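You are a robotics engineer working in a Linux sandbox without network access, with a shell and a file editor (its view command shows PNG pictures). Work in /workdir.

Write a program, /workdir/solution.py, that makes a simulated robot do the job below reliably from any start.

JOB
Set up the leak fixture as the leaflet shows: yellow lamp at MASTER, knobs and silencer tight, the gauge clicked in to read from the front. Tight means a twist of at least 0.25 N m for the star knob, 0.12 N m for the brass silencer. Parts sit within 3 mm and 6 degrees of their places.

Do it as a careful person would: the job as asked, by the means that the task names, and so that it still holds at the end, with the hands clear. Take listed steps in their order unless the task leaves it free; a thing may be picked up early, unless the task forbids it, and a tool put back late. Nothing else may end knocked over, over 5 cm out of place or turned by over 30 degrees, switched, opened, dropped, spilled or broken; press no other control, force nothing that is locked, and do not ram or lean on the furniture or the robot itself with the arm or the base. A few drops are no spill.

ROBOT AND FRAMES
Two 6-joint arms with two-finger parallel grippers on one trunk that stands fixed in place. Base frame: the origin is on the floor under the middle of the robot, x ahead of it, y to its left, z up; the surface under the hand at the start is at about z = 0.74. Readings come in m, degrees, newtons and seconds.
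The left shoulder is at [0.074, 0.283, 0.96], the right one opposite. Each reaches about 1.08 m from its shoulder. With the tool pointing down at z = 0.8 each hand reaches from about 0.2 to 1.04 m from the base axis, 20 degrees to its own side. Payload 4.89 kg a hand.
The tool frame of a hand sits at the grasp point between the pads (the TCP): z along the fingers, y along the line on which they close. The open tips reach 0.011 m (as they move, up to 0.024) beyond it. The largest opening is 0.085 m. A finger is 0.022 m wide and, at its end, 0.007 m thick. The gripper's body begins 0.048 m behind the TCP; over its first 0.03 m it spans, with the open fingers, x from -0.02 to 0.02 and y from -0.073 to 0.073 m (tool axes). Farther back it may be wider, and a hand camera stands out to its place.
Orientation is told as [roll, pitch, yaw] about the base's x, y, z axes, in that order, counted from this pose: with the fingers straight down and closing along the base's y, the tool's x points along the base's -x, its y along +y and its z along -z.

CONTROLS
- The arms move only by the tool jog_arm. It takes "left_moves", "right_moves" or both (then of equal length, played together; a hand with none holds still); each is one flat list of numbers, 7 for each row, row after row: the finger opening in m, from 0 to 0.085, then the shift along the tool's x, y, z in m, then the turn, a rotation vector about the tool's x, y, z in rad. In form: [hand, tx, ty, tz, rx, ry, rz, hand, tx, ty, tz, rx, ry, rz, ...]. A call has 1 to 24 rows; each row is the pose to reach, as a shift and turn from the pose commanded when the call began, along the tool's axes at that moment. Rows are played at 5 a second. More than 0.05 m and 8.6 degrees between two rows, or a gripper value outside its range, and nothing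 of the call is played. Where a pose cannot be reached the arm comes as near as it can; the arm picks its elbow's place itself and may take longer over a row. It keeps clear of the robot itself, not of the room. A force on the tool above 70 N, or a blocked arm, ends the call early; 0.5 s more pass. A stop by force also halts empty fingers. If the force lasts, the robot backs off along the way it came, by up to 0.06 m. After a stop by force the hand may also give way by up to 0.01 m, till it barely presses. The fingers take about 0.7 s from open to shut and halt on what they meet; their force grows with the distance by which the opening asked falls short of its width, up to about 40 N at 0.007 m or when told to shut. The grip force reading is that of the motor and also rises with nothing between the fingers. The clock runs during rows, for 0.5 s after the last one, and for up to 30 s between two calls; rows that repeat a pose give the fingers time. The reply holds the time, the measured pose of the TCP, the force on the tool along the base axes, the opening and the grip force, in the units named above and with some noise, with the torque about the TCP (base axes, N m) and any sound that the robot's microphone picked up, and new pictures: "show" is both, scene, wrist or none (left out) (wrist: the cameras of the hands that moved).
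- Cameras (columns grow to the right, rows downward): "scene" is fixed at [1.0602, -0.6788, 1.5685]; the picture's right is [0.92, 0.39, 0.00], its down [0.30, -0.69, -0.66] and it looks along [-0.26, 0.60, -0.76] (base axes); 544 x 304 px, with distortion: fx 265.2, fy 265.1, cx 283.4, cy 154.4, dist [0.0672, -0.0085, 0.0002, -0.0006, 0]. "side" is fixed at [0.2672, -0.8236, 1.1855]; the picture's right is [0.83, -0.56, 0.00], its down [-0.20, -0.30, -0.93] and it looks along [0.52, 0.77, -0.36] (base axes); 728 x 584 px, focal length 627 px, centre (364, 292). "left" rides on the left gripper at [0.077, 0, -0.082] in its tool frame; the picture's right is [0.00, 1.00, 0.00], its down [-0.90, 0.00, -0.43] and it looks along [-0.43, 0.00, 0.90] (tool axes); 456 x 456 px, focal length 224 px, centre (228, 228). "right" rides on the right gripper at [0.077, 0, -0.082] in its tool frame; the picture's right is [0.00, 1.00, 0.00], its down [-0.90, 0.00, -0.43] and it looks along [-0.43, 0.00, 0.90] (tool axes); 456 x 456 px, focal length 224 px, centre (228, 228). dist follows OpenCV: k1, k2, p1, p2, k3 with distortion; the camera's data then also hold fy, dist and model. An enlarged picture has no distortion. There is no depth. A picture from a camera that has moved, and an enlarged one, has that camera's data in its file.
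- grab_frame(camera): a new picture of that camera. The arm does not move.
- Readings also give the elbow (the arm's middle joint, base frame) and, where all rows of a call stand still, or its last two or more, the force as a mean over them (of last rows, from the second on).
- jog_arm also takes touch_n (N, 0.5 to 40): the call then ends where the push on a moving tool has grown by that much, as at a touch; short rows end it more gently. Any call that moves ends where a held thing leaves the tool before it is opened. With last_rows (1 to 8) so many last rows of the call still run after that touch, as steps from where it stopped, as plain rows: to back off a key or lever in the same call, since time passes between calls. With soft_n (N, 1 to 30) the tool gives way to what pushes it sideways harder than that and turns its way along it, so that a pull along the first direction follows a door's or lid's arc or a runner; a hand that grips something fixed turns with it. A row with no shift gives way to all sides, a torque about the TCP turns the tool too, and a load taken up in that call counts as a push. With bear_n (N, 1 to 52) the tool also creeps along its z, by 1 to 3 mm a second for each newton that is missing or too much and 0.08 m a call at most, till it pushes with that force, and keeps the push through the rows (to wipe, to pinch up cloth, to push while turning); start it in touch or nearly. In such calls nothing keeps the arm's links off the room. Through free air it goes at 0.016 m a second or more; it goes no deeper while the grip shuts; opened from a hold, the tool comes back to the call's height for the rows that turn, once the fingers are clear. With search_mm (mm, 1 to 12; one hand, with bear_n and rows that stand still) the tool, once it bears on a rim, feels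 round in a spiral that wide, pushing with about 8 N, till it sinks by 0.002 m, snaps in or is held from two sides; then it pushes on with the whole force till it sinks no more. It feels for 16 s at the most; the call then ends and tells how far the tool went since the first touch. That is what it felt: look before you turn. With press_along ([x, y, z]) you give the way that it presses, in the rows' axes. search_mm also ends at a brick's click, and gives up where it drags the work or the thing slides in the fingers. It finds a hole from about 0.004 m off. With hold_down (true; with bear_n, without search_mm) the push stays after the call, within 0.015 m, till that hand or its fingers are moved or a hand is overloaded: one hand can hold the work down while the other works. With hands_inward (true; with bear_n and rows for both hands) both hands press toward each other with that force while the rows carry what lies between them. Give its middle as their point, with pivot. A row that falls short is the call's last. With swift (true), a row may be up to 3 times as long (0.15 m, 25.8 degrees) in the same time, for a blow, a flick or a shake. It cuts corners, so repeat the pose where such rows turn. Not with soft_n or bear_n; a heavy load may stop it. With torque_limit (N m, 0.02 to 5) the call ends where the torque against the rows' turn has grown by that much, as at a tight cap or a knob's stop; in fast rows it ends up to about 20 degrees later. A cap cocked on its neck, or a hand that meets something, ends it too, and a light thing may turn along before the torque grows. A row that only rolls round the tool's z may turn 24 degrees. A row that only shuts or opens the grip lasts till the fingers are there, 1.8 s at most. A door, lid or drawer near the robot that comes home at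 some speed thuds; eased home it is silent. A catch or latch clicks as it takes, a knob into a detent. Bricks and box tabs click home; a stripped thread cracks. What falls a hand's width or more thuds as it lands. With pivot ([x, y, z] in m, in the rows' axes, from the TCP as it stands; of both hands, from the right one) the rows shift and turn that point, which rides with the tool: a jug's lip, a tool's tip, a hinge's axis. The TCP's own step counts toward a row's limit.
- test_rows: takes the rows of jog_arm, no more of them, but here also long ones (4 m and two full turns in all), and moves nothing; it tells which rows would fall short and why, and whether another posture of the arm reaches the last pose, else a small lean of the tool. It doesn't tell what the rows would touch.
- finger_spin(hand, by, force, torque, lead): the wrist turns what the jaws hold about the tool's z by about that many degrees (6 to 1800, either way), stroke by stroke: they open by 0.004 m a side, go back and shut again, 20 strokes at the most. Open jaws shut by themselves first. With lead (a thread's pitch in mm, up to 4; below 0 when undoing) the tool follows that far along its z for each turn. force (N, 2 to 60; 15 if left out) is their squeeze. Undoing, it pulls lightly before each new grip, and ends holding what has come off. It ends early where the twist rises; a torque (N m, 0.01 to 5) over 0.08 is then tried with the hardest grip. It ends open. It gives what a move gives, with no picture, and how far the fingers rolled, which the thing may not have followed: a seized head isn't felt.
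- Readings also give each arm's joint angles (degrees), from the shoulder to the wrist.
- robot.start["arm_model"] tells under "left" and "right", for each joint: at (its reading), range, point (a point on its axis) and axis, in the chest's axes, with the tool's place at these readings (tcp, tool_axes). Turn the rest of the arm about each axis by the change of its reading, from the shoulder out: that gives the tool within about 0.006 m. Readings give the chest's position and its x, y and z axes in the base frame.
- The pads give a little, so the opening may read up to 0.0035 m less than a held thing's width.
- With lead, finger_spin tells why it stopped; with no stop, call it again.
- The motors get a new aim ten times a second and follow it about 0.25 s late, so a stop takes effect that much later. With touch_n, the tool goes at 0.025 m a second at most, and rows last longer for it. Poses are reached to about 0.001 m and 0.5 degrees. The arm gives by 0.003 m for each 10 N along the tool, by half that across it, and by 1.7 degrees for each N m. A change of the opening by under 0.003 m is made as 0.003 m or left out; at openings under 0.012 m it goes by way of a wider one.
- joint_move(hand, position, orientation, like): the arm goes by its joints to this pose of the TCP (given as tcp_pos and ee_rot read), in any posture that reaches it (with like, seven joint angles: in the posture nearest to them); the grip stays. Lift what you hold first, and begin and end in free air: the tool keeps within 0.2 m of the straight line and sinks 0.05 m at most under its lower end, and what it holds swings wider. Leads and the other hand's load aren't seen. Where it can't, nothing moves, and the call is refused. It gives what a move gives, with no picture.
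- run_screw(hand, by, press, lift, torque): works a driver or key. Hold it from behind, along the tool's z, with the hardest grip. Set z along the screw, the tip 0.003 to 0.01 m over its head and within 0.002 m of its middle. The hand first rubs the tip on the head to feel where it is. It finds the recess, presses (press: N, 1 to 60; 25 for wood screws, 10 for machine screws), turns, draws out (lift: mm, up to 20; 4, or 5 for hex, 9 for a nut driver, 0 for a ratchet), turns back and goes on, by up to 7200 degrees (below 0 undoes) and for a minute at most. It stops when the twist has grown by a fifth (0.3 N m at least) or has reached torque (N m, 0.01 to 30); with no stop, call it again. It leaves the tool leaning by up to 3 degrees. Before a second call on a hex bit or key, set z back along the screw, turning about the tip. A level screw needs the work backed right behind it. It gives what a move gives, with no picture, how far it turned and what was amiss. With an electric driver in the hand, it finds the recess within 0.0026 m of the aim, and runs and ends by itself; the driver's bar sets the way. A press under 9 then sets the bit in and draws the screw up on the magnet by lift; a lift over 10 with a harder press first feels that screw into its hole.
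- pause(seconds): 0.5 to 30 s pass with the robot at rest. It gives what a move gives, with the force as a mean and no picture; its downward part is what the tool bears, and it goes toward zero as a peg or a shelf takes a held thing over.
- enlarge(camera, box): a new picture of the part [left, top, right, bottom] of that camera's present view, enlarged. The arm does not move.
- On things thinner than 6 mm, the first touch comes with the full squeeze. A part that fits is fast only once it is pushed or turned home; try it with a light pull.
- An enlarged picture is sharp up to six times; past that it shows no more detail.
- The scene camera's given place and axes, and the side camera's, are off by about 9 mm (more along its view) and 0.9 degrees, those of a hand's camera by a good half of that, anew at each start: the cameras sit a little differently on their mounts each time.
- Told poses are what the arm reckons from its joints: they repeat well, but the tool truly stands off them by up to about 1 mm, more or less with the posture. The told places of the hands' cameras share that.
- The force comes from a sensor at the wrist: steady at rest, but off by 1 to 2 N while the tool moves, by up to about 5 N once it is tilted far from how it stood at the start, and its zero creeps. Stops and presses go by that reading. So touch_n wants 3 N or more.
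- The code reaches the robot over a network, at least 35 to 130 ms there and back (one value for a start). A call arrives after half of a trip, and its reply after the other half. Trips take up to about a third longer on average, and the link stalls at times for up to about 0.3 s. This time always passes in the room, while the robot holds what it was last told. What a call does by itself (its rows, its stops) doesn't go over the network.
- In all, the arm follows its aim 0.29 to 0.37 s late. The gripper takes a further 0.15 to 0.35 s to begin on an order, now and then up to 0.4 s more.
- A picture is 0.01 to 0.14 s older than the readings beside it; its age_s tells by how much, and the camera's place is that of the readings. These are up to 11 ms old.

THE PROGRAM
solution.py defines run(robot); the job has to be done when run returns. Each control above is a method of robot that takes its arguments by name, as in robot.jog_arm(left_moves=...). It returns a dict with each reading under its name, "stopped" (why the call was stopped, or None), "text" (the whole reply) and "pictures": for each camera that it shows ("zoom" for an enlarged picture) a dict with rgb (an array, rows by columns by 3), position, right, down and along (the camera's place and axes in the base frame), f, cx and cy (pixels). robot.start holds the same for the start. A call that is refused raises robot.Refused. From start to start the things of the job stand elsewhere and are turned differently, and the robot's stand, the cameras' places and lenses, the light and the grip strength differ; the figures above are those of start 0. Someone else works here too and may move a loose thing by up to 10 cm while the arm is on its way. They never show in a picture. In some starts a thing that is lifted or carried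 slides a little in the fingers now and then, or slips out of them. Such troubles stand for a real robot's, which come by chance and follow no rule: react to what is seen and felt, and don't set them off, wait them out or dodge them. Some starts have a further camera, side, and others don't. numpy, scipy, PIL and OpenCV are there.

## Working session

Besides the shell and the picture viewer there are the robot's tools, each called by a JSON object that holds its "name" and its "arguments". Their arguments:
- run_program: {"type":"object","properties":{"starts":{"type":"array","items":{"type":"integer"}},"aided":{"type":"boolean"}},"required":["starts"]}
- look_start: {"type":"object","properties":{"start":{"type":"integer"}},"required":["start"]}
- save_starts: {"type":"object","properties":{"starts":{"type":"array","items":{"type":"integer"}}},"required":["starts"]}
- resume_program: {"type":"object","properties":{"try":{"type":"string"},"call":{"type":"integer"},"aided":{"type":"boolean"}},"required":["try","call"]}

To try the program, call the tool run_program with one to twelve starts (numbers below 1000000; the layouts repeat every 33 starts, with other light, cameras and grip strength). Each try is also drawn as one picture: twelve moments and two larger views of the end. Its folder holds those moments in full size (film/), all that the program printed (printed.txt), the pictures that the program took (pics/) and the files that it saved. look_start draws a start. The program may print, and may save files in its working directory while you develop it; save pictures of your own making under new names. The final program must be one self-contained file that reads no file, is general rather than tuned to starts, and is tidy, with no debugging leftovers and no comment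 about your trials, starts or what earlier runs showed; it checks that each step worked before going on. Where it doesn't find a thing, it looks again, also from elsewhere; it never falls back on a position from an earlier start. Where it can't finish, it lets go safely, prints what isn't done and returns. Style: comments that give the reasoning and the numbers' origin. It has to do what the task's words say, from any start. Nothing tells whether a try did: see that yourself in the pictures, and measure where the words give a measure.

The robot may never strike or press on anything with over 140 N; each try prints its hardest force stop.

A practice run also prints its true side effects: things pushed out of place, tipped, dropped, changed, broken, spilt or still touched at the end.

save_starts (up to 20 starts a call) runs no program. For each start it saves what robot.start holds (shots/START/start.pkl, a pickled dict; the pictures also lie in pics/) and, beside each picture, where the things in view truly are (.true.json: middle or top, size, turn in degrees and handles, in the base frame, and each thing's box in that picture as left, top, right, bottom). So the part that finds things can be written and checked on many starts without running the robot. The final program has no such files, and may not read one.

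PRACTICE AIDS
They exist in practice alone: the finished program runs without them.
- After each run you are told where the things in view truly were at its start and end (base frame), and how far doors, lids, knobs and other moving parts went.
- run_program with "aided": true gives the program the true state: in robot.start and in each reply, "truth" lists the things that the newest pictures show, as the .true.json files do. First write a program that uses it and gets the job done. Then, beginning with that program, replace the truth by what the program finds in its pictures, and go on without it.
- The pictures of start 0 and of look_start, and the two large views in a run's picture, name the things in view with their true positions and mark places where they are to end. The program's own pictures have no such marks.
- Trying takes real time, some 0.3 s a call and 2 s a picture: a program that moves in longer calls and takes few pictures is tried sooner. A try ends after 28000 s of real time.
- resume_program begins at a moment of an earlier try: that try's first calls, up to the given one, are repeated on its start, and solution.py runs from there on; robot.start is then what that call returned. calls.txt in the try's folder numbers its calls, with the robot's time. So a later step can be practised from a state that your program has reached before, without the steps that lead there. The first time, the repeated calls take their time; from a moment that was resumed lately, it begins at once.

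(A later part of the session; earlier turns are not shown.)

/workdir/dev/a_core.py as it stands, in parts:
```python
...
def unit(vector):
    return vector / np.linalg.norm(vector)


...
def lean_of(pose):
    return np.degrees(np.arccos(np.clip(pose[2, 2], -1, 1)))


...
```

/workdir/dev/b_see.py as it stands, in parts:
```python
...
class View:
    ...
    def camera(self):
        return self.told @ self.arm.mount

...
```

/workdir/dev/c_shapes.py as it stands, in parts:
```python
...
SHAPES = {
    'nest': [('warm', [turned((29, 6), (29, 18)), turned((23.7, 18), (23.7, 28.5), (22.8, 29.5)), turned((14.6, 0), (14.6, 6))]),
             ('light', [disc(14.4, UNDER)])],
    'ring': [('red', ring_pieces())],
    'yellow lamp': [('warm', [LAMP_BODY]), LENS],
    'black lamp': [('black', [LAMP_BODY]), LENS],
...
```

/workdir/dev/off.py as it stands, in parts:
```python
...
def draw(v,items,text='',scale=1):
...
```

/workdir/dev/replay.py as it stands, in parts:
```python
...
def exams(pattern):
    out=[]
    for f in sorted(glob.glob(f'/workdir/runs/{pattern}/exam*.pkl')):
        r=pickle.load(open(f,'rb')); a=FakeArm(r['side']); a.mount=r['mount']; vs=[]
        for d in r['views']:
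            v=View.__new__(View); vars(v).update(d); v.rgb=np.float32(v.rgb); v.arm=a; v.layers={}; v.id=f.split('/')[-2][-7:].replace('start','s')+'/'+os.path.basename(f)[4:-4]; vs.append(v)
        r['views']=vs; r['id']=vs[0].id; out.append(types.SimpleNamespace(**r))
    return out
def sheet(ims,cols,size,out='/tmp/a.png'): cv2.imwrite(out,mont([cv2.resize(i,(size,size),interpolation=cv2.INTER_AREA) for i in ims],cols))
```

{"name": "run_program", "arguments": {"starts": [8,12,13,14], "aided": true}}

```text
start 8: the program ran to its end; ended at 1281 s after 622 calls; force stops 0; side effects: none; picture: runs/022_start8/film.png
truly, at the start (base frame, m): nylon nest middle [0.615, 0.299, 0.755], turned 39.0 degrees; seal ring middle [0.75, -0.287, 0.754], turned -106.0 degrees; master marker lamp middle [0.775, -0.137, 0.753], turned 164.0 degrees; test bell middle [1.009, 0.349, 0.758], turned -158.0 degrees; nylon nest middle [0.766, 0.155, 0.755], turned -22.0 degrees; seal ring middle [0.726, -0.374, 0.754], turned -106.0 degrees; marker lamp middle [0.782, -0.007, 0.753], turned -14.0 degrees; test bell middle [0.766, 0.359, 0.758], turned 95.0 degrees; clamp bar middle [0.693, -0.103, 0.747], turned 82.0 degrees; star knob middle [0.781, -0.455, 0.752], turned -119.0 degrees; star knob middle [1.002, -0.422, 0.752], turned -122.0 degrees; pressure gauge middle [0.928, 0.368, 0.761], turned -108.0 degrees; brass silencer middle [0.886, 0.225, 0.773], turned -104.0 degrees; seal rest middle [0.738, -0.331, 0.746], turned -106.0 degrees
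truly, at the end (base frame, m): nylon nest middle [0.89, -0.005, 0.77], turned -8.0 degrees; seal ring middle [0.89, -0.006, 0.776], turned -66.0 degrees; master marker lamp middle [0.89, -0.006, 0.787], turned -178.0 degrees; test bell middle [0.89, -0.096, 0.797], turned -177.0 degrees; nylon nest middle [0.89, -0.095, 0.77], turned 145.0 degrees; seal ring middle [0.89, -0.095, 0.776], turned -123.0 degrees; marker lamp middle [0.891, -0.096, 0.787], turned -98.0 degrees; test bell middle [0.89, -0.006, 0.797], turned 68.0 degrees; clamp bar middle [0.89, -0.049, 0.822], turned 90.0 degrees; star knob middle [0.89, -0.162, 0.847], turned -132.0 degrees; star knob middle [0.89, 0.062, 0.847], turned -102.0 degrees; pressure gauge middle [0.89, 0.125, 0.791], turned -90.0 degrees; brass silencer middle [0.89, -0.225, 0.791], turned -18.0 degrees; seal rest middle [0.738, -0.331, 0.746], turned -105.0 degrees
th -0.51 
   [1142.1] left p=[890.9 126.2 812.4] w=41.4 gf=32.9 F=[-3.45  2.02 16.51] M=[ 0.11  0.31 -0.05] stop= heard=snap
[1149.4] check gauge [ 0.5  0.8 -0.2] [ 0.2  0.1 -0. ] 0.93 0 0.82 | truth-believed [-0.4 -0.5 -0.1] yaw -90.0 tilt 0
[1149.4] ===== silencer -175 
STATE 12 call 557
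[1153.6] inspect silencer [0.886 0.226 0.754] [0.8858 0.2251 0.754 ] 16.53 0.00 0.89 | truth-believed [ 0. -1.  0.] yaw -104.0 tilt 0
[1153.6] leg 12.66 left -1.47 0.00 True 
[1157.3] hover silencer [0.4 0.  0. ] -0.05 0.85 | truth-believed [ 0.2 -0.1  0. ] yaw -104.0 tilt 0
[1175.2] in hand silencer [-1.3  0.5  0.4] 0.88 0.97 1.15 | truth-believed [-1.2  0.9  0. ] yaw -126.0 tilt 0
[1177.5] in hand silencer [ 0.5 -0.1  0.2] 0.16 0.97 0.52 | truth-believed [ 0.4  0.3 -0.3] yaw -126.0 tilt 1
   [1181.3] left p=[ 6.612e+02 -4.000e-01  7.711e+02] w=21.3 gf=33.0 F=[-0.4 -0.2  0.9] M=[ 0.04 -0.01  0.01] stop=stopped in row 8 (left hand): the force on the tool changed by as much as was asked; the c heard=None
[1199.8] inspect silencer [ 0.6601 -0.      0.7401] [ 0.661 -0.     0.74 ] -6.63 0.00 1.00 | truth-believed [-0.1  0.  -0.1] yaw -127.0 tilt 0
[1199.8] leg 6.65 right 23.37 0.00 False 
[1203.4] hover silencer [-0.2  0.1  0. ] 0.27 1.00 | truth-believed [-1.  0.  0.] yaw -127.0 tilt 0
DROPPED at [ 0.833 -0.211  0.853] 0.76
silencer: dropped on purpose
[1222.0] holds 0.00 22.00 25.70 
[1231.2] moved silencer [ 0.8337 -0.2108  0.74  ] [ 0.776 -0.188  0.754] 0.00 1.11 
[1234.0] inspect silencer [ 0.776 -0.188  0.754] [ 0.7779 -0.1862  0.74  ] -3.64 0.00 0.82 | truth-believed [  1.   2. -14.] yaw -64.0 tilt 0
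[1234.0] leg 6.65 right 8.36 0.00 False 
[1238.3] hover silencer [-0.2  0.2  0. ] -0.20 0.94 | truth-believed [-0.9  0.2  0. ] yaw -64.0 tilt 0
[1254.0] in hand silencer [ 1.4  0.3 -0.3] 1.55 0.92 1.65 | truth-believed [ 0.5 -0.6 -0.3] yaw 48.0 tilt 1
[1256.4] in hand silencer [-0.4 -0.2 -0.6] 0.28 0.91 0.71 | truth-believed [-1.4 -1.2  0.7] yaw 48.0 tilt 2
   [1261.1] right p=[ 889.7 -224.6  803.6] w=21.3 gf=32.4 F=[ 1.4  1.9 -1.2] M=[ 0.26 -0.04 -0.01] stop=stopped in row 6 (right hand): the force on the tool changed by as much as was asked; the  heard=None
[1261.1] above its depth -0.32 
[1261.1] above its depth -0.32 
   [1265.6] right p=[ 890.  -224.5  803.4] w=21.3 gf=32.8 F=[-0.3 -0.6 -1.1] M=[ 0.19 -0.15 -0.02] stop=stopped in row 5 (right hand): the force on the tool changed by as much as was asked; the  heard=None
[1265.6] pull True 0.00 
The fixture is set up.

start 12: the program ran to its end; ended at 1237 s after 626 calls; force stops 0; side effects: none; picture: runs/022_start12/film.png
truly, at the start (base frame, m): nylon nest middle [0.643, 0.144, 0.755], turned -173.0 degrees; seal ring middle [0.706, -0.269, 0.754], turned -94.0 degrees; master marker lamp middle [0.745, 0.06, 0.753], turned -67.0 degrees; test bell middle [0.7, 0.339, 0.758], turned -99.0 degrees; nylon nest middle [0.679, 0.228, 0.755], turned 100.0 degrees; seal ring middle [0.7, -0.359, 0.754], turned -94.0 degrees; marker lamp middle [0.771, 0.167, 0.753], turned 30.0 degrees; test bell middle [0.765, 0.461, 0.758], turned 0.0 degrees; clamp bar middle [0.643, -0.13, 0.747], turned 166.0 degrees; star knob middle [0.786, -0.313, 0.752], turned -97.0 degrees; star knob middle [0.904, -0.225, 0.752], turned -94.0 degrees; pressure gauge middle [0.869, 0.503, 0.761], turned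 165.0 degrees; brass silencer middle [0.896, 0.353, 0.773], turned -84.0 degrees; seal rest middle [0.703, -0.314, 0.746], turned -94.0 degrees
truly, at the end (base frame, m): nylon nest middle [0.89, 0.005, 0.77], turned -176.0 degrees; seal ring middle [0.891, 0.095, 0.776], turned -71.0 degrees; master marker lamp middle [0.891, 0.095, 0.787], turned -92.0 degrees; test bell middle [0.89, 0.006, 0.797], turned -129.0 degrees; nylon nest middle [0.89, 0.095, 0.77], turned 39.0 degrees; seal ring middle [0.89, 0.006, 0.776], turned -52.0 degrees; marker lamp middle [0.89, 0.006, 0.787], turned -8.0 degrees; test bell middle [0.891, 0.095, 0.797], turned -51.0 degrees; clamp bar middle [0.89, 0.05, 0.822], turned 90.0 degrees; star knob middle [0.89, -0.062, 0.847], turned 60.0 degrees; star knob middle [0.89, 0.162, 0.847], turned -53.0 degrees; pressure gauge middle [0.89, 0.225, 0.791], turned -92.0 degrees; brass silencer middle [0.89, -0.125, 0.791], turned 18.0 degrees; seal rest middle [0.703, -0.314, 0.746], turned -94.0 degrees; fittings holder middle [0.892, 0.389, 0.75], turned -84.0 degrees
p
[1100.5] check gauge [-0.3  0.8 -0.4] [ 0.1  0.3 -2. ] 1.00 0 0.66 | truth-believed [-0.4 -0.5  0.2] yaw -92.0 tilt 0
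[1100.5] ===== silencer -175 
STATE 12 call 557
[1105.3] inspect silencer [0.898 0.354 0.754] [0.8963 0.3539 0.754 ] 35.79 0.00 1.00 | truth-believed [-2. -1.  0.] yaw -84.0 tilt 0
[1105.3] leg 12.62 left 5.79 0.00 True 
[1109.1] hover silencer [-0.3 -0.4  0. ] -0.09 1.00 | truth-believed [-0.3 -0.9  0. ] yaw -84.0 tilt 0
[1127.5] in hand silencer [-0.6  0.4 -1. ] 0.27 0.99 1.40 | truth-believed [-0.8 -0.2 -0.5] yaw -114.0 tilt 0
[1129.8] in hand silencer [ 0.7 -0.   0.1] 0.36 1.00 0.67 | truth-believed [ 1.  -0.6 -0. ] yaw -114.0 tilt 1
   [1135.2] left p=[ 6.607e+02 -4.000e-01  7.720e+02] w=21.5 gf=31.2 F=[ 1.6 -0.4  0.5] M=[0.07 0.19 0.01] stop=stopped in row 9 (left hand): the force on the tool changed by as much as was asked; the c heard=None
[1153.2] inspect silencer [ 0.6601 -0.0001  0.7395] [ 0.6616 -0.0003  0.74  ] 6.04 0.00 0.99 | truth-believed [-0.1  0.1  0.5] yaw -114.0 tilt 0
[1153.2] leg 6.61 right 24.04 0.00 False 
[1157.1] hover silencer [-0.4  0.   0. ] -0.27 0.99 | truth-believed [-1.6  0.3  0. ] yaw -114.0 tilt 0
DROPPED at [ 0.86  -0.127  0.841] 0.81
silencer: dropped on purpose
[1176.4] holds 0.00 22.00 25.10 
[1182.9] check silencer [2.2 2.8 0.5] [ 0.6  1.1 28.6] 0.14 0 3.99 | truth-believed [-70.8   3.6 -28.5] yaw -36.0 tilt 0
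[1188.3] moved silencer [ 0.8602 -0.1272  0.74  ] [ 0.818 -0.122  0.754] 0.00 1.11 
[1190.9] inspect silencer [ 0.818 -0.122  0.754] [ 0.8215 -0.1223  0.74  ] 23.65 0.00 1.00 | truth-believed [  2.   0. -14.] yaw -36.0 tilt 0
[1190.9] leg 8.84 right 5.65 0.00 False 
[1194.7] hover silencer [-0.1  0.2  0. ] 0.72 0.93 | truth-believed [-1.5  0.3  0. ] yaw -36.0 tilt 0
[1210.1] in hand silencer [-0.4 -0.6 -0.6] 0.87 0.99 1.08 | truth-believed [ 0.2 -0.4 -0.4] yaw 78.0 tilt 0
[1212.5] in hand silencer [ 0.1  0.1 -0.3] 0.17 0.99 0.24 | truth-believed [ 0.5 -0.  -0.5] yaw 78.0 tilt 1
   [1217.0] right p=[ 890.5 -125.6  804.1] w=21.2 gf=30.8 F=[ 0.7 -0.1  0.2] M=[-0.09  0.13  0.02] stop=stopped in row 5 (right hand): the force on the tool changed by as much as was asked; the  heard=None
[1217.0] above its depth -0.01 
[1217.0] above its depth -0.01 
   [1221.6] right p=[ 890.  -125.6  803.9] w=21.2 gf=30.6 F=[-0.1 -0.2 -1.6] M=[-0.07  0.21  0.03] stop=stopped in row 6 (right hand): the force on the tool changed by as much as was asked; the  heard=None
[1221.6] pull True 0.00 
The fixture is set up.

start 13: the program ran to its end; ended at 1173 s after 588 calls; force stops 0; side effects: none; picture: runs/022_start13/film.png
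truly, at the start (base frame, m): nylon nest middle [0.615, 0.3, 0.755], turned -161.0 degrees; seal ring middle [0.691, -0.265, 0.754], turned -101.0 degrees; master marker lamp middle [0.748, -0.075, 0.753], turned -6.0 degrees; test bell middle [0.783, 0.207, 0.758], turned -7.0 degrees; nylon nest middle [0.852, -0.017, 0.755], turned -114.0 degrees; seal ring middle [0.675, -0.353, 0.754], turned -101.0 degrees; marker lamp middle [0.834, 0.111, 0.753], turned 2.0 degrees; test bell middle [0.794, 0.5, 0.758], turned 5.0 degrees; clamp bar middle [0.661, 0.028, 0.747], turned 157.0 degrees; star knob middle [0.825, -0.371, 0.752], turned 50.0 degrees; star knob middle [0.918, -0.333, 0.752], turned -113.0 degrees; pressure gauge middle [1.032, 0.411, 0.761], turned -102.0 degrees; brass silencer middle [0.873, 0.255, 0.773], turned -86.0 degrees; seal rest middle [0.683, -0.309, 0.746], turned -101.0 degrees; fittings holder middle [0.87, 0.291, 0.75], turned -86.0 degrees
truly, at the end (base frame, m): nylon nest middle [0.94, 0.045, 0.77], turned 89.0 degrees; seal ring middle [0.94, 0.045, 0.776], turned -72.0 degrees; master marker lamp middle [0.94, 0.046, 0.787], turned -39.0 degrees; test bell middle [0.94, -0.046, 0.797], turned 14.0 degrees; nylon nest middle [0.94, -0.045, 0.77], turned 137.0 degrees; seal ring middle [0.94, -0.046, 0.776], turned -77.0 degrees; marker lamp middle [0.94, -0.045, 0.787], turned 26.0 degrees; test bell middle [0.941, 0.045, 0.797], turned -67.0 degrees; clamp bar middle [0.94, 0.0, 0.822], turned 90.0 degrees; star knob middle [0.94, -0.112, 0.847], turned 72.0 degrees; star knob middle [0.94, 0.112, 0.847], turned -109.0 degrees; pressure gauge middle [0.94, 0.175, 0.791], turned -90.0 degrees; brass silencer middle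 [0.94, -0.175, 0.791], turned 40.0 degrees; seal rest middle [0.683, -0.309, 0.746], turned -101.0 degrees; fittings holder middle [0.87, 0.291, 0.75], turned -86.0 degrees
 28.90 
[1016.8] check gauge [-4.7 -0.5 -1.3] [ 2.1 -0.2 -4. ] 0.07 0 5.66 | truth-believed [ 28.3 106.5 -30. ] yaw -97.0 tilt 0
[1020.0] moved gauge [0.9471 0.2031 0.74  ] [0.97  0.284 0.746] 0.00 1.20 
[1022.7] inspect gauge [0.97  0.284 0.746] [0.9682 0.2819 0.74  ] -6.00 0.00 0.96 | truth-believed [-2. -2. -6.] yaw -97.0 tilt 0
[1022.7] leg 8.17 left -60.00 10.00 False 
[1027.5] hover gauge [-0.7 -0.6  0. ] 0.00 0.97 | truth-believed [-0.2  0.1  0. ] yaw -97.0 tilt 0
[1039.8] in hand gauge [ 0.4 -0.7 -0.1] 0.88 0.76 0.71 | truth-believed [-0.1  0.3  0.5] yaw -91.0 tilt 1
   [1045.7] left p=[939.7 176.4 815.6] w=41.6 gf=37.5 F=[-0.5 -1.3  0.7] M=[ 0.08 -0.1   0.05] stop=stopped in row 12 (left hand): the force on the tool changed by as much as was asked; the  heard=None
[1045.7] above its depth -2.06 
[1045.7] above its depth -2.06 
   [1047.7] left p=[939.6 175.5 814.2] w=41.6 gf=37.9 F=[-5.12 -0.64 17.33] M=[0.08 0.14 0.01] stop= heard=snap
[1056.7] check gauge [ 0.2 -1.1 -0.1] [-0.2 -0.2 -0. ] 0.90 0 0.93 | truth-believed [ 0.3 -0.5 -0. ] yaw -90.0 tilt 0
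[1056.7] ===== silencer -175 
STATE 12 call 536
[1072.6] inspect silencer [0.872 0.256 0.754] [0.8727 0.2555 0.754 ] 34.17 0.00 0.92 | truth-believed [ 1. -1.  0.] yaw -86.0 tilt 0
[1072.6] leg 14.50 right -127.83 40.00 False 
[1081.5] hover silencer [-0.7 -0.1  0. ] 0.09 1.00 | truth-believed [ 0.3 -0.5  0. ] yaw -86.0 tilt 0
DROPPED at [ 0.835 -0.133  0.81 ] 0.6
silencer: dropped on purpose
[1102.2] holds 0.00 22.00 30.20 
[1111.8] moved silencer [ 0.8377 -0.1222  0.74  ] [ 0.826 -0.096  0.754] 0.00 1.11 
[1114.1] inspect silencer [ 0.826 -0.096  0.754] [ 0.8297 -0.0945  0.74  ] 4.73 0.00 0.79 | truth-believed [  4.   1. -14.] yaw -55.0 tilt 0
[1114.1] leg 8.74 right 10.73 0.00 False 
[1118.1] hover silencer [-0.1  0.   0. ] 0.11 0.93 | truth-believed [ 0.3 -0.5  0. ] yaw -55.0 tilt 0
[1132.9] holds 12.80 22.00 37.60 
silencer: it slipped out of the fingers
[1135.6] holds 12.80 22.00 37.60 
[1144.5] check silencer [-0.   0.2  2.3] [ 0.2  1.5 40.8] 0.94 0 2.20 | truth-believed [-0.1 -0.5  3.4] yaw 41.0 tilt 0
[1144.5] leg 9.77 right 52.96 10.00 False 
[1148.0] hover silencer [1.6 2.6 0. ] -0.06 0.71 | truth-believed [-0.1 -0.5  3.4] yaw 41.0 tilt 0
   [1157.6] right p=[ 941.  -173.3  801.3] w=21.2 gf=37.6 F=[-1.   1.2  0.6] M=[-0.15 -0.09 -0.03] stop=stopped in row 6 (right hand): the force on the tool changed by as much as was asked; the  heard=None
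[1157.6] pull True 0.30 
The fixture is set up.

start 14: the program ran to its end; ended at 3152 s after 1409 calls; force stops 0; side effects: none; picture: runs/022_start14/film.png
truly, at the start (base frame, m): nylon nest middle [0.742, 0.21, 0.755], turned -109.0 degrees; seal ring middle [0.68, -0.291, 0.754], turned -113.0 degrees; master marker lamp middle [0.787, -0.121, 0.753], turned -93.0 degrees; test bell middle [0.792, 0.397, 0.758], turned 79.0 degrees; nylon nest middle [0.595, 0.295, 0.755], turned 31.0 degrees; seal ring middle [0.645, -0.374, 0.754], turned -113.0 degrees; marker lamp middle [0.759, -0.013, 0.753], turned 73.0 degrees; test bell middle [1.071, 0.263, 0.758], turned -80.0 degrees; clamp bar middle [0.651, -0.085, 0.747], turned 66.0 degrees; star knob middle [0.87, -0.292, 0.752], turned -65.0 degrees; star knob middle [0.785, -0.266, 0.752], turned -91.0 degrees; pressure gauge middle [1.015, 0.446, 0.761], turned -29.0 degrees; brass silencer middle [0.938, 0.273, 0.773], turned -63.0 degrees; seal rest middle [0.663, -0.332, 0.746], turned -113.0 degrees
truly, at the end (base frame, m): nylon nest middle [0.89, -0.045, 0.77], turned -75.0 degrees; seal ring middle [0.89, 0.045, 0.776], turned -31.0 degrees; master marker lamp middle [0.889, 0.046, 0.787], turned -119.0 degrees; test bell middle [0.889, 0.045, 0.797], turned 32.0 degrees; nylon nest middle [0.89, 0.045, 0.77], turned -15.0 degrees; seal ring middle [0.889, -0.045, 0.776], turned 63.0 degrees; marker lamp middle [0.889, -0.046, 0.787], turned 97.0 degrees; test bell middle [0.89, -0.045, 0.797], turned -66.0 degrees; clamp bar middle [0.823, -0.014, 0.747], turned 91.0 degrees; star knob middle [0.87, -0.292, 0.752], turned -65.0 degrees; star knob middle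 [0.785, -0.266, 0.752], turned -91.0 degrees; pressure gauge middle [1.015, 0.446, 0.761], turned -29.0 degrees; brass silencer middle [0.938, 0.273, 0.773], turned -63.0 degrees; seal rest middle [0.663, -0.332, 0.746], turned -113.0 degrees
 examine bar [ 0.8 -0.   0.7] 91.19 0.00 0.63 [array([ 0.822, -0.008,  0.765]), array([ 0.822, -0.014,  0. | truth-believed [-0.4 -1.1  0. ] yaw 91.0 tilt 0
   [2940.2] right p=[823.  -12.3 778. ] w=0.0 gf=31.8 F=[0.3 1.1 0.1] M=[-0.18  0.1   0.  ] stop=stopped in row 12 (right hand): the force on the tool changed by as much as was asked; the heard=None
[2943.3] dragged [-40.   0.   0.] 
[2959.7] inspect bar [ 0.8034 -0.0129  0.74  ] [ 0.8053 -0.013   0.74  ] 89.86 0.00 0.02 | truth-believed [19.6 -1.1  0. ] yaw 91.0 tilt 0
[2974.6] hunt bar [ 0.8034 -0.0129  0.765 ] [ 0.822 -0.012  0.765] 
[2983.2] examine bar [ 0.8 -0.   0.7] 91.08 0.00 0.64 [array([ 0.822, -0.008,  0.765]), array([ 0.822, -0.014,  0. | truth-believed [-0.2 -0.8  0. ] yaw 91.0 tilt 0
   [3000.8] right p=[823.2 -13.5 777.8] w=0.0 gf=29.7 F=[0.5 0.7 0.4] M=[-0.13  0.13 -0.01] stop=stopped in row 13 (right hand): the force on the tool changed by as much as was asked; the heard=None
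[3004.0] dragged [-40.   0.   0.] 
[3020.3] inspect bar [ 0.8032 -0.0132  0.74  ] [ 0.8105 -0.0146  0.74  ] 92.44 0.00 0.04 | truth-believed [19.8 -0.8  0. ] yaw 91.0 tilt 0
[3035.2] hunt bar [ 0.8032 -0.0132  0.765 ] [ 0.822 -0.012  0.765] 
[3043.7] examine bar [ 0.8 -0.   0.8] 95.31 18.00 0.75 [array([ 0.822, -0.008,  0.765]), array([ 0.822, -0.012,  0. | truth-believed [-0.7  4.1 -9.6] yaw 91.0 tilt 0
[3063.9] dragged [-40.   0.   0.] 
[3068.5] inspect bar [ 0.802  -0.0167  0.7499] [ 0.8218 -0.0142  0.74  ] 90.60 0.00 0.38 | truth-believed [19.3  4.1 -9.6] yaw 91.0 tilt 0
[3072.0] hunt bar [ 0.8037 -0.0181  0.765 ] [ 0.822 -0.012  0.765] 
[3080.6] examine bar [ 0.8 -0.   0.8] 95.27 18.05 0.75 [array([ 0.822, -0.008,  0.765]), array([ 0.822, -0.012,  0. | truth-believed [-0.7  4.3 -9.9] yaw 91.0 tilt 0
[3100.1] dragged [-40.   0.   0.] 
[3104.8] inspect bar [ 0.802  -0.017   0.7502] [ 0.8014 -0.0142  0.74  ] 94.75 0.00 0.02 | truth-believed [19.3  4.3 -9.9] yaw 91.0 tilt 0
[3108.2] hunt bar [ 0.8037 -0.0183  0.765 ] [ 0.822 -0.016  0.765] 
[3116.6] examine bar [ 0.8 -0.   0.7] 91.09 0.00 0.64 [array([ 0.824, -0.008,  0.765]), array([ 0.822, -0.014,  0. | truth-believed [-0.3 -0.7  0. ] yaw 91.0 tilt 0
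   [3133.7] right p=[823.1 -14.  777.9] w=0.0 gf=29.5 F=[0.3 1.4 0.1] M=[-0.2   0.07  0.  ] stop=stopped in row 13 (right hand): the force on the tool changed by as much as was asked; the heard=None
[3136.8] dragged [-40.   0.   0.] 
Stopped: the bar could not be fitted. Not done: bar, knob, knob, gauge, silencer
```

```bash
cd /workdir; grep STATE runs/022_start14/printed.txt; dev/odd2 runs/022_start{8,12,13} | head -150; grep -A22 "===== bar" runs/022_start14/printed.txt | cut -c1-200
```

```text
STATE 0 call 34
STATE 1 call 71
STATE 2 call 126
STATE 3 call 180
STATE 4 call 252
STATE 5 call 324
STATE 6 call 345
STATE 7 call 386
STATE 8 call 519
#### runs/022_start8
[65.5] ===== nest 45 
DROPPED at 0.88
[130.2] examine nest 87.62 14.88 0.78 |  [-2.1 -0.8  2. ] yaw -4.0 tilt 25
[187.7] ===== nest -45 
DROPPED at [ 0.865 -0.071  0.824] 0.75
[241.2] examine nest [ 0.8 -0.   0.8] 175.22 122.03 0.75 |  [-0.9 -0.3 -0.3] yaw 145.0 tilt 120
[241.2] leg 24.60 right -1.55 15.49 True 
[293.4] examine nest -90.14 90.01 0.90 |  [-0.6  0.7 -0. ] yaw 180.0 tilt 90
[337.2] ===== ring -45 
DROPPED at [ 0.813 -0.07   0.827] 0.89
[424.4] ===== ring 45 
DROPPED at [ 0.768 -0.123  0.806] 0.47
[515.9] ===== yellow lamp 45 
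[558.3] ===== black lamp -45 
DROPPED at [ 0.891 -0.095  0.838] 0.96
[606.8] examine black lamp [ 0.8 -0.3  0.8] 73.82 108.72 0.31 |  [ 40.4 224.1  -7.7] yaw -149.0 tilt 180
[640.3] examine black lamp [ 0.8 -0.1  0.8] 45.32 178.81 0.87 |  [-0.6  0.2  0. ] yaw -149.0 tilt 180
[640.3] leg 24.45 right 15.32 45.49 True 
[698.6] examine black lamp -90.06 90.45 0.91 |  [-0.9  0.2  0.4] yaw 0.0 tilt 90
[744.5] ===== bell 45 
DROPPED at 0.76
[831.8] ===== bell -45 
DROPPED at [ 0.799 -0.02   0.814] 0.82
[929.4] ===== bar 0 
[967.0] ===== knob 112 
DROPPED at [ 0.753 -0.163  0.797] 0.45
[1048.4] ===== knob -112 
[1094.9] ===== gauge 175 
[1149.4] ===== silencer -175 
[1153.6] leg 12.66 left -1.47 0.00 True 
DROPPED at [ 0.833 -0.211  0.853] 0.76
The fixture is set up.
#### runs/022_start12
[64.4] ===== nest 45 
DROPPED at 0.87
[143.7] ===== nest -45 
nest: it is not where it was seen
[193.1] ===== ring -45 
DROPPED at [ 0.654 -0.202  0.802] 0.55
[301.8] ===== ring 45 
[351.4] ===== yellow lamp 45 
DROPPED at 0.48
[420.9] ===== black lamp -45 
DROPPED at 0.76
[485.0] ===== bell 45 
DROPPED at 0.71
[554.0] ===== bell -45 
[593.1] ===== bar 0 
DROPPED at 0.55
[678.6] ===== knob 112 
[692.0] leg 12.19 right 2.29 0.00 True 
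DROPPED at 0.79
[803.7] ===== knob -112 
DROPPED at [ 0.855 -0.059  0.884] 0.81
[862.0] examine knob [ 0.8 -0.1  0.8] 173.06 176.51 0.72 |  [-0.5 -0.3 -1. ] yaw -157.0 tilt 180
[862.0] leg 24.60 right 17.08 46.05 True 
[930.5] examine knob -93.29 88.12 0.72 |  [-1.1  0.7 -1.3] yaw -4.0 tilt 90
knob: the thread did not take
[1045.0] ===== gauge 175 
[1100.5] ===== silencer -175 
[1105.3] leg 12.62 left 5.79 0.00 True 
DROPPED at [ 0.86  -0.127  0.841] 0.81
The fixture is set up.
#### runs/022_start13
[62.4] ===== nest 45 
DROPPED at 0.97
[123.2] examine nest -44.66 0.00 0.93 |  [-0.3 -0.4  0.2] yaw 135.0 tilt 0
[154.2] ===== nest -45 
DROPPED at [ 0.926 -0.042  0.834] 0.74
[215.2] examine nest [ 0.9 -0.   0.8] -179.75 48.89 0.94 |  [ 0.  -0.  -0.6] yaw -95.0 tilt 48
[255.2] ===== ring -45 
DROPPED at [ 0.63  -0.226  0.916] 0.48
[337.9] ===== ring 45 
[385.8] ===== yellow lamp 45 
DROPPED at [ 0.759 -0.097  0.8  ] 0.47
[461.0] ===== black lamp -45 
[502.8] ===== bell 45 
DROPPED at 0.81
[582.3] ===== bell -45 
DROPPED at [ 0.828 -0.01   0.799] 0.54
[663.1] ===== bar 0 
[701.5] ===== knob 112 
[706.1] leg 14.58 right -4.71 0.00 True 
[780.7] ===== knob -112 
DROPPED at [ 0.824 -0.169  0.796] 0.6
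knob: stopped in row 14 (right hand): the held thing left the tool; the commanded pose is now the measured one
[865.4] examine knob [ 0.9 -0.1  0.8] -111.21 89.76 0.64 |  [ 0.8 -0.7 -1.3] yaw -22.0 tilt 90
knob: the thread did not take
[970.4] ===== gauge 175 
DROPPED at 0.77
[1056.7] ===== silencer -175 
DROPPED at [ 0.835 -0.133  0.81 ] 0.6
silencer: it slipped out of the fingers
The fixture is set up.
[1044.6] ===== bar 0 
STATE 8 call 519
[1048.9] inspect bar [ 0.65  -0.086  0.74 ] [ 0.6501 -0.0846  0.74  ] 66.09 0.00 0.90 | truth-believed [1. 1. 0.] yaw 66.0 tilt 0
[1048.9] leg 10.04 right 66.09 15.00 False 
[1053.8] hover bar [-0.2 -0.5  0. ] 0.00 0.87 | truth-believed [ 0.9 -0.4  0. ] yaw 66.0 tilt 0
DROPPED at [ 0.889 -0.002  0.879] 0.92
bar: dropped on purpose
[1073.7] holds 0.00 28.00 26.60 
[1079.9] check bar [-1.1 -5.2  0.8] [ 0.6  0.3 -2.5] 0.12 0 11.08 | truth-believed [-66.7 -14.2 -75.8] yaw 91.0 tilt 0
[1085.3] moved bar [ 0.8892 -0.0004  0.74  ] [ 0.828 -0.014  0.74 ] 0.00 1.03 
[1088.9] inspect bar [ 0.828 -0.014  0.74 ] [ 0.8263 -0.0139  0.74  ] 91.22 0.00 0.51 | truth-believed [-5.  0.  0.] yaw 91.0 tilt 0
[1092.5] hunt bar [ 0.828 -0.014  0.765] [ 0.822 -0.01   0.765] 
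[1101.1] examine bar [ 0.8 -0.   0.7] 91.17 0.00 0.61 [array([ 0.822, -0.008,  0.765]), array([ 0.822, -0.012,  0. | truth-believed [-0.4 -1.4  0. ] yaw 91.0 tilt 0
   [1117.4] right p=[823.1 -12.3 777.7] w=0.0 gf=30.4 F=[-0.3  0.1  0.1] M=[-0.01  0.01  0.01] stop=stopped in row 12 (right hand): the force on the tool changed by as much as was asked; the heard=Non
[1120.6] dragged [-40.   0.   0.] 
[1136.7] inspect bar [ 0.8034 -0.0126  0.74  ] [ 0.81   -0.0151  0.74  ] 92.73 0.00 0.04 | truth-believed [19.6 -1.4  0. ] yaw 91.0 tilt 0
[1151.6] hunt bar [ 0.8034 -0.0126  0.765 ] [ 0.822 -0.01   0.765] 
[1160.0] examine bar [ 0.8 -0.   0.7] 91.11 0.00 0.60 [array([ 0.822, -0.008,  0.765]), array([ 0.822, -0.014,  0. | truth-believed [-0.3 -1.4  0. ] yaw 91.0 tilt 0
   [1177.8] right p=[823.5 -12.  777.8] w=0.0 gf=31.9 F=[-0.3  0.   0. ] M=[-0.03 -0.02  0.  ] stop=stopped in row 12 (right hand): the force on the tool changed by as much as was asked; the heard=Non
[1180.9] dragged [-40.   0.   0.] 
[1197.1] inspect bar [ 0.8033 -0.0126  0.74  ] [ 0.8052 -0.0125  0.74  ] 89.74 0.00 0.02 | truth-believed [19.7 -1.4  0. ] yaw 91.0 tilt 0
[1211.8] hunt bar [ 0.8033 -0.0126  0.765 ] [ 0.822 -0.012  0.765] 
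[1220.3] examine bar [ 0.8 -0.   0.7] 94.94 18.93 0.70 [array([ 0.822, -0.01 ,  0.765]), array([ 0.822, -0.014,  0. | truth-believed [-1.7  2.9 -2.4] yaw 91.0 tilt 0
```

```bash
cd /workdir; dev/odd2 runs/022_start14 | head -50; grep -B16 -A16 "thread did not take" runs/022_start12/printed.txt | cut -c1-190;  grep -B14 -A10 "thread did not take" runs/022_start13/printed.txt | cut -c1-190
```

```text
#### runs/022_start14
[63.1] ===== nest 45 
DROPPED at 0.57
[136.2] ===== nest -45 
DROPPED at [ 0.854 -0.013  0.822] 0.78
[207.1] examine nest -178.66 24.71 0.99 |  [ 0.7  0.5 -1.1] yaw -102.0 tilt 23
[251.0] ===== ring -45 
DROPPED at [ 0.93  -0.201  0.853] 0.76
[305.8] examine ring [ 0.9 -0.2  0.8] 44.03 31.71 0.93 |  [ 0.7 -0.1 -0.2] yaw -60.0 tilt 31
[356.2] ===== ring 45 
DROPPED at 0.94
[419.0] examine ring -176.45 51.41 0.28 |  [-4.4  0.   1.9] yaw -81.0 tilt 30
[432.3] examine ring 0.24 14.87 0.23 |  [-7.   0.9 -3.9] yaw -81.0 tilt 30
[466.2] examine ring 144.54 29.64 1.00 |  [-0.   0.9 -0.4] yaw -81.0 tilt 30
[512.1] ===== yellow lamp 45 
DROPPED at 0.91
[569.8] examine yellow lamp [ 0.8 -0.   0.8] -144.50 87.82 0.71 |  [ 1.2 -0.6 -3.2] yaw -54.0 tilt 90
[569.8] leg 21.84 right 35.27 43.13 True 
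[650.4] ===== black lamp -45 
[692.3] ===== bell 45 
DROPPED at 0.49
[769.6] ===== bell -45 
DROPPED at 0.87
[821.4] examine bell [1.  0.1 0.8] -0.02 173.74 0.66 |  yaw -172.0 tilt 174
[849.7] examine bell [1.  0.1 0.8] 0.04 174.47 0.66 |  yaw -171.0 tilt 174
[878.1] examine bell [1.  0.1 0.8] 0.05 175.12 0.66 |  yaw -170.0 tilt 175
[906.3] examine bell [1.  0.1 0.8] 0.05 175.62 0.67 |  yaw -169.0 tilt 176
[934.3] examine bell [1.  0.1 0.8] -0.00 178.26 0.67 |  [ 0.1  0.8 -0.2] yaw -168.0 tilt 178
[934.3] leg 32.44 left -162.01 38.64 True 
[995.8] examine bell -89.59 90.23 0.59 |  [ 0.2  0.4 -0. ] yaw -180.0 tilt 90
[1044.6] ===== bar 0 
DROPPED at [ 0.889 -0.002  0.879] 0.92
[1101.1] examine bar [ 0.8 -0.   0.7] 91.17 0.00 0.61 |  [-0.4 -1.4  0. ] yaw 91.0 tilt 0
[1160.0] examine bar [ 0.8 -0.   0.7] 91.11 0.00 0.60 |  [-0.3 -1.4  0. ] yaw 91.0 tilt 0
[1220.3] examine bar [ 0.8 -0.   0.7] 94.94 18.93 0.70 |  [-1.7  2.9 -2.4] yaw 91.0 tilt 0
[1257.6] examine bar [ 0.8 -0.   0.8] 94.47 17.36 0.73 |  [-1.7  3.3 -3.3] yaw 91.0 tilt 0
[1293.2] examine bar [ 0.8 -0.   0.8] 92.87 11.25 0.68 |  [  0.3   0.  -13.5] yaw 91.0 tilt 0
[1356.5] examine bar [ 0.8 -0.   0.7] 91.13 0.00 0.62 |  [-0.5 -1.2  0. ] yaw 91.0 tilt 0
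[1417.1] examine bar [ 0.8 -0.   0.7] 91.10 0.00 0.62 |  [-0.3 -1.4  0. ] yaw 91.0 tilt 0
[1477.0] examine bar [ 0.8 -0.   0.8] 94.48 16.57 0.72 |  [-1.7  3.2 -3.4] yaw 91.0 tilt 0
[1514.2] examine bar [ 0.8 -0.   0.8] 93.97 15.03 0.73 |  [-1.3  2.9 -5.2] yaw 91.0 tilt 0
[1551.3] examine bar [ 0.8 -0.   0.8] 95.62 18.94 0.77 |  [-0.9  4.1 -9.3] yaw 91.0 tilt 0
[1591.4] examine bar [ 0.8 -0.   0.7] 91.11 0.00 0.63 |  [-0.3 -1.2  0. ] yaw 91.0 tilt 0
[1651.0] examine bar [ 0.8 -0.   0.8] 94.75 18.29 0.75 |  [-1.6  3.  -3.8] yaw 91.0 tilt 0
[1687.6] examine bar [ 0.8 -0.   0.8] 95.68 19.87 0.76 |  [ -0.7   4.4 -10. ] yaw 91.0 tilt 0
[1721.1] examine bar [ 0.8 -0.   0.8] 94.31 16.34 0.72 |  [-1.4  2.9 -3.8] yaw 91.0 tilt 0
[1756.8] examine bar [ 0.8 -0.   0.8] 94.44 18.11 0.73 |  [-1.3  1.5 -4.7] yaw 91.0 tilt 0
[1796.7] examine bar [ 0.8 -0.   0.8] 95.48 19.55 0.74 |  [ -0.7   4.8 -11.5] yaw 91.0 tilt 0
[1833.4] examine bar [ 0.8 -0.   0.8] 95.60 19.34 0.73 |  [-0.7 -0.2 -9.1] yaw 91.0 tilt 0
[1870.7] examine bar [ 0.8 -0.   0.7] 91.09 0.00 0.63 |  [-0.4 -0.9  0. ] yaw 91.0 tilt 0
[862.0] examine knob [ 0.8 -0.1  0.8] 173.06 176.51 0.72 [array([ 0.766, -0.046,  0.765]), array([ 0.766, -0.058,  0. | truth-believed [-0.5 -0.3 -1. ] yaw -157.0 tilt 180
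[862.0] leg 24.60 right 17.08 46.05 True 
[872.5] hover knob [-0.9 -0.3  0. ] -1.23 0.49 | truth-believed [-0.5 -0.3 -1. ] yaw -157.0 tilt 180
[888.0] in hand knob [ 1.  -2.  -2.5] 87.59 0.67 2.77 | truth-believed [ 0.3 -1.1 -0.9] yaw 12.0 tilt 90
[890.4] in hand knob [ 0.2 -0.3 -0.6] 89.82 0.68 0.38 | truth-believed [-1.1  1.2  1. ] yaw -56.0 tilt 92
   [895.9] right p=[657.7  14.3 776.9] w=36.5 gf=30.6 F=[-1.8  0.1  1.4] M=[ 0.06 -0.2   0.26] stop=stopped in row 9 (right hand): the force on the tool changed by as much as was asked; the 
[912.3] hunt knob [0.6604 0.0006 0.765 ] [ 0.662 -0.002  0.765] 
[930.5] examine knob [0.7 0.  0.8] -93.29 88.12 0.72 [array([ 0.664, -0.004,  0.765]), array([ 0.662, -0.002,  0. | truth-believed [-1.1  0.7 -1.3] yaw -4.0 tilt 90
[930.5] leg 12.39 left -93.50 51.67 False 
[950.6] hover knob [-1.   1.3  0. ] -0.06 0.85 | truth-believed [-1.1  0.7 -1.3] yaw -4.0 tilt 90
[967.3] in hand knob [ 3.8  0.8 -1.9] 5.88 0.69 3.05 | truth-believed [1.7 0.1 0.9] yaw 162.0 tilt 2
[969.7] in hand knob [ 1.4  0.2 -0.6] 0.31 0.68 0.60 | truth-believed [-2.  -0.7  2.7] yaw 162.0 tilt 4
   [974.3] left p=[871.1 -63.9 865.3] w=36.8 gf=31.0 F=[ 1.1 -0.7 -1.3] M=[-0.01 -0.07  0.1 ] stop=stopped in row 5 (left hand): the force on the tool changed by as much as was asked; the c 
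[974.3] above its depth -0.05 
[974.3] above its depth -0.05 
[979.5] pull False 5.30 
knob: the thread did not take
   [991.3] left p=[648.1  14.5 770.1] w=36.8 gf=30.9 F=[ 0.8 -1.  -2. ] M=[-0.16 -0.12  0.04] stop=stopped in row 23 (left hand): the force on the tool changed by as much as was asked; the  
[1011.3] inspect knob [ 0.6598 -0.0009  0.7393] [ 0.6612 -0.0012  0.74  ] 12.47 0.00 0.93 | truth-believed [ 0.2 -0.   0.8] yaw 102.0 tilt 0
[1011.3] leg 7.52 right 24.47 10.00 False 
[1015.1] hover knob [0.2 0.1 0. ] -0.08 0.90 | truth-believed [-1.2  0.2  0. ] yaw 102.0 tilt 0
[1029.0] in hand knob [-0.6 -0.2  1.6] 0.51 0.85 1.21 | truth-believed [-0.2  0.5  0.9] yaw 120.0 tilt 1
[1031.5] in hand knob [-0.1 -0.6  0.1] 0.94 0.84 0.51 | truth-believed [ 0.7 -0.2 -1.8] yaw 120.0 tilt 1
   [1035.9] right p=[889.5 -63.  868.5] w=36.0 gf=30.4 F=[1.  0.3 0.7] M=[-0.01  0.16  0.07] stop=stopped in row 4 (right hand): the force on the tool changed by as much as was asked; the  h
[1035.9] above its depth 1.46 
[1035.9] above its depth 1.46 
   [1040.6] right p=[889.1 -61.8 868. ] w=36.0 gf=30.7 F=[-0.1  0.9 -0.4] M=[0.   0.09 0.03] stop=stopped in row 6 (right hand): the force on the tool changed by as much as was asked; the  h
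[1040.6] pull True 0.00 
[1045.0] ===== gauge 175 
STATE 11 call 529
[1057.5] inspect gauge [0.872 0.504 0.746] [0.8694 0.5034 0.74  ] -105.00 0.00 1.00 | truth-believed [-3. -1. -6.] yaw 165.0 tilt 0
[1057.5] leg 6.69 left -9.00 0.00 False 
[1063.1] hover gauge [ 0.1 -0.4  0. ] 0.00 0.99 | truth-believed [-0.4 -0.4  0. ] yaw 165.0 tilt 0
knob: stopped in row 14 (right hand): the held thing left the tool; the commanded pose is now the measured one
[843.0] holds 0.00 37.00 27.90 
[849.2] check knob [-1.2 -0.5  1.1] [ 3.6  2.  32.4] 0.09 0 1.61 | truth-believed [ -6.9 -27.5 -61.6] yaw -22.0 tilt 90
[853.4] inspect knob [ 0.9393 -0.1125  0.74  ] [ 0.9389 -0.1179  0.74  ] 42.67 0.00 0.14 | truth-believed [ -6.3 -26.5  28. ] yaw -22.0 tilt 90
[856.5] hunt knob [ 0.9393 -0.1125  0.765 ] [ 0.94  -0.144  0.765] 
[865.4] examine knob [ 0.9 -0.1  0.8] -111.21 89.76 0.64 [array([ 0.936, -0.152,  0.765]), array([ 0.938, -0.132,  0. | truth-believed [ 0.8 -0.7 -1.3] yaw -22.0 tilt 90
[865.4] leg 13.50 right -111.10 45.43 False 
[879.0] hover knob [0.3 0.7 0. ] -0.26 0.57 | truth-believed [ 0.8 -0.7 -1.3] yaw -22.0 tilt 90
[897.8] in hand knob [-1.  -1.6  1.7] 1.91 0.89 2.25 | truth-believed [1.4 0.3 2. ] yaw 168.0 tilt 1
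[900.1] in hand knob [-0.8 -0.8  0.3] 0.47 0.84 0.27 | truth-believed [3.  1.8 0.2] yaw 168.0 tilt 1
   [904.7] right p=[ 929.6 -120.2  863. ] w=36.9 gf=38.3 F=[0.2 1.1 2.4] M=[-0.23  0.1  -0.04] stop=stopped in row 6 (right hand): the force on the tool changed by as much as was asked; the 
[904.7] above its depth 0.25 
[904.7] above its depth 0.25 
[909.8] pull False 5.00 
knob: the thread did not take
   [925.3] right p=[646.5   5.7 768. ] w=36.9 gf=37.3 F=[-0.5  2.7  1.5] M=[-0.29 -0.03 -0.18] stop=stopped in row 23 (right hand): the force on the tool changed by as much as was asked; the
[935.6] inspect knob [0.6595 0.0011 0.7406] [0.6631 0.0006 0.74  ] 18.71 0.00 0.95 | truth-believed [ 3.5 -1.  -0.6] yaw 109.0 tilt 0
[935.6] leg 8.60 right 24.71 10.00 False 
[939.5] hover knob [0.1 0.1 0. ] -0.04 0.96 | truth-believed [-0.1 -0.6  0. ] yaw 109.0 tilt 0
[954.8] in hand knob [-0.2 -0.5 -0.7] 1.27 0.86 1.23 | truth-believed [-0.1 -1.8 -1.1] yaw 132.0 tilt 1
[957.0] in hand knob [-0.1  0.1  0.1] 0.16 0.89 0.18 | truth-believed [-0.4 -0.4 -0.4] yaw 132.0 tilt 1
   [961.6] right p=[ 939.3 -111.6  868.9] w=36.9 gf=37.6 F=[0.6 1.5 1.2] M=[-0.2   0.02 -0.01] stop=stopped in row 6 (right hand): the force on the tool changed by as much as was asked; the 
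[961.6] above its depth -0.63 
[961.6] above its depth -0.63 
   [965.9] right p=[ 939.3 -111.3  868.7] w=36.9 gf=37.9 F=[-0.9  1.  -0.5] M=[-0.23 -0.04 -0.01] stop=stopped in row 5 (right hand): the force on the tool changed by as much as was asked; t
```

```bash
cd /workdir/dev; cat > t31.py <<'E'
from replay import *
ims=[]
for r in exams('02[12]*'):
    t=r.truth
    if not t or np.linalg.norm(np.array(t['centre'])[:2]-r.spots[0][:2])>0.05: continue
    rays = [unit(spot - view.camera()[:3, 3]) for view, spot in zip(r.views, r.spots)]
    across = [np.eye(3) - np.outer(ray, ray) for ray in rays]
    meeting = np.linalg.solve(sum(across), sum(part @ spot for part, spot in zip(across, r.spots)))
    e=(np.array(t['centre'])-meeting)*1000
    if np.linalg.norm(e)>11 and r.name!='bar': print(r.id,r.name,t['tilt'],e,(np.array(t['centre'])-[*np.mean(r.spots,0)])*1000)
    if r.id.startswith('s14') and r.name in('ring','bell') or r.id.startswith('s14') and r.name=='bar' and len(ims)<22: ims+=[draw(v,[(r.pose,SHAPES[r.name])],f"{lean_of(r.pose):.0f} true {t['tilt']}") for v in r.views]
sheet(ims[:24],6,300)
E
python3 t31.py
```

```text
s10/0130 nest 90 [-10.4  -0.1  11.4] [-9.  0.  4.]
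s10/0184 ring 31 [  1.5   1.  -17.6] [-1.  1. -8.]
s10/0200 ring 30 [  2.4   0.8 -20.7] [-1.  1. -8.]
s10/0216 ring 26 [ -1.1  -1.  -14.3] [ -2.  -1. -11.]
s10/0235 ring 0 [ -3.6  -0.8 -12.6] [ -1.  -1. -23.]
s10/0372 black lamp 180 [ -0.3  -0.1 -15.2] [ -1.  -0. -12.]
s10/0634 gauge 52 [  3.5  -2.9 -25.8] [ -1.  -2. -10.]
s10/0676 gauge 52 [  2.4  -3.2 -22.8] [ -1.  -3. -10.]
s10/0715 gauge 52 [  2.4  -3.3 -23.3] [ -1.  -3. -10.]
s10/0744 gauge 90 [ -1.4  -9.9 -11.4] [ -3. -10.  -4.]
s11/0287 yellow lamp 0 [ 9.  1. 10.] [ 9.  1. 10.]
_s8/0174 ring 13 [ -3.9  -2.  -12.4] [ -3.  -2. -16.]
_s8/0211 ring 0 [ 1.   1.  47.4] [10.  1. 11.]
_s8/0224 ring 0 [-35.5   0.5  30.6] [-28.  -0.  11.]
_s8/0277 ring 0 [-0.7  0.3 43.1] [ 7. -0. 11.]
_s8/0283 ring 0 [-15.3  -3.6 -13.1] [-28.  -0.  16.]
_s8/0302 ring 0 [-5.4  1.6 52.4] [ 5.  1. 11.]
_s8/0308 ring 0 [-14.2  -6.2 -14.5] [-27.  -3.  16.]
_s8/0325 ring 0 [-4.2  1.4 47.7] [ 5.  1. 11.]
_s8/0331 ring 0 [-14.3  -2.9 -14.4] [-27.   1.  16.]
_s8/0350 ring 0 [-6.6  0.1 52.8] [ 4. -0. 11.]
_s8/0356 ring 0 [-16.2  -4.1 -11.9] [-28.  -1.  16.]
_s8/0375 ring 0 [-6.8  0.1 53. ] [ 4. -0. 11.]
_s8/0381 ring 0 [-15.7  -3.6 -13.1] [-28.  -0.  16.]
_s9/0116 nest 180 [  0.3  -1.2 -10.9] [  0.  -1. -10.]
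_s9/0292 ring 21 [  1.1   9.9 -13.5] [  1.  10. -13.]
_s9/0315 ring 20 [  1.1   8.9 -13.6] [  1.   9. -13.]
_s9/0436 black lamp 90 [  1.6  -0.8 -13.3] [ 0. -1. -7.]
s12/0477 knob 90 [  0.8   5.  -10.4] [ 0.  5. -7.]
s14/0211 ring 30 [ -6.6  -1.4 -20.7] [-19.  -2.  13.]
s14/0217 ring 30 [ -6.7  -0.6 -20.4] [-21.  -1.  13.]
s14/0230 ring 30 [ -6.9  -0.4 -15.1] [-14.   5.  13.]
s14/0501 bell 90 [  2.2  11.9 -22.2] [-4. 12.  4.]
_s8/0318 black lamp 180 [ -1.   -0.1 -12. ] [ -1.  -0. -12.]
```

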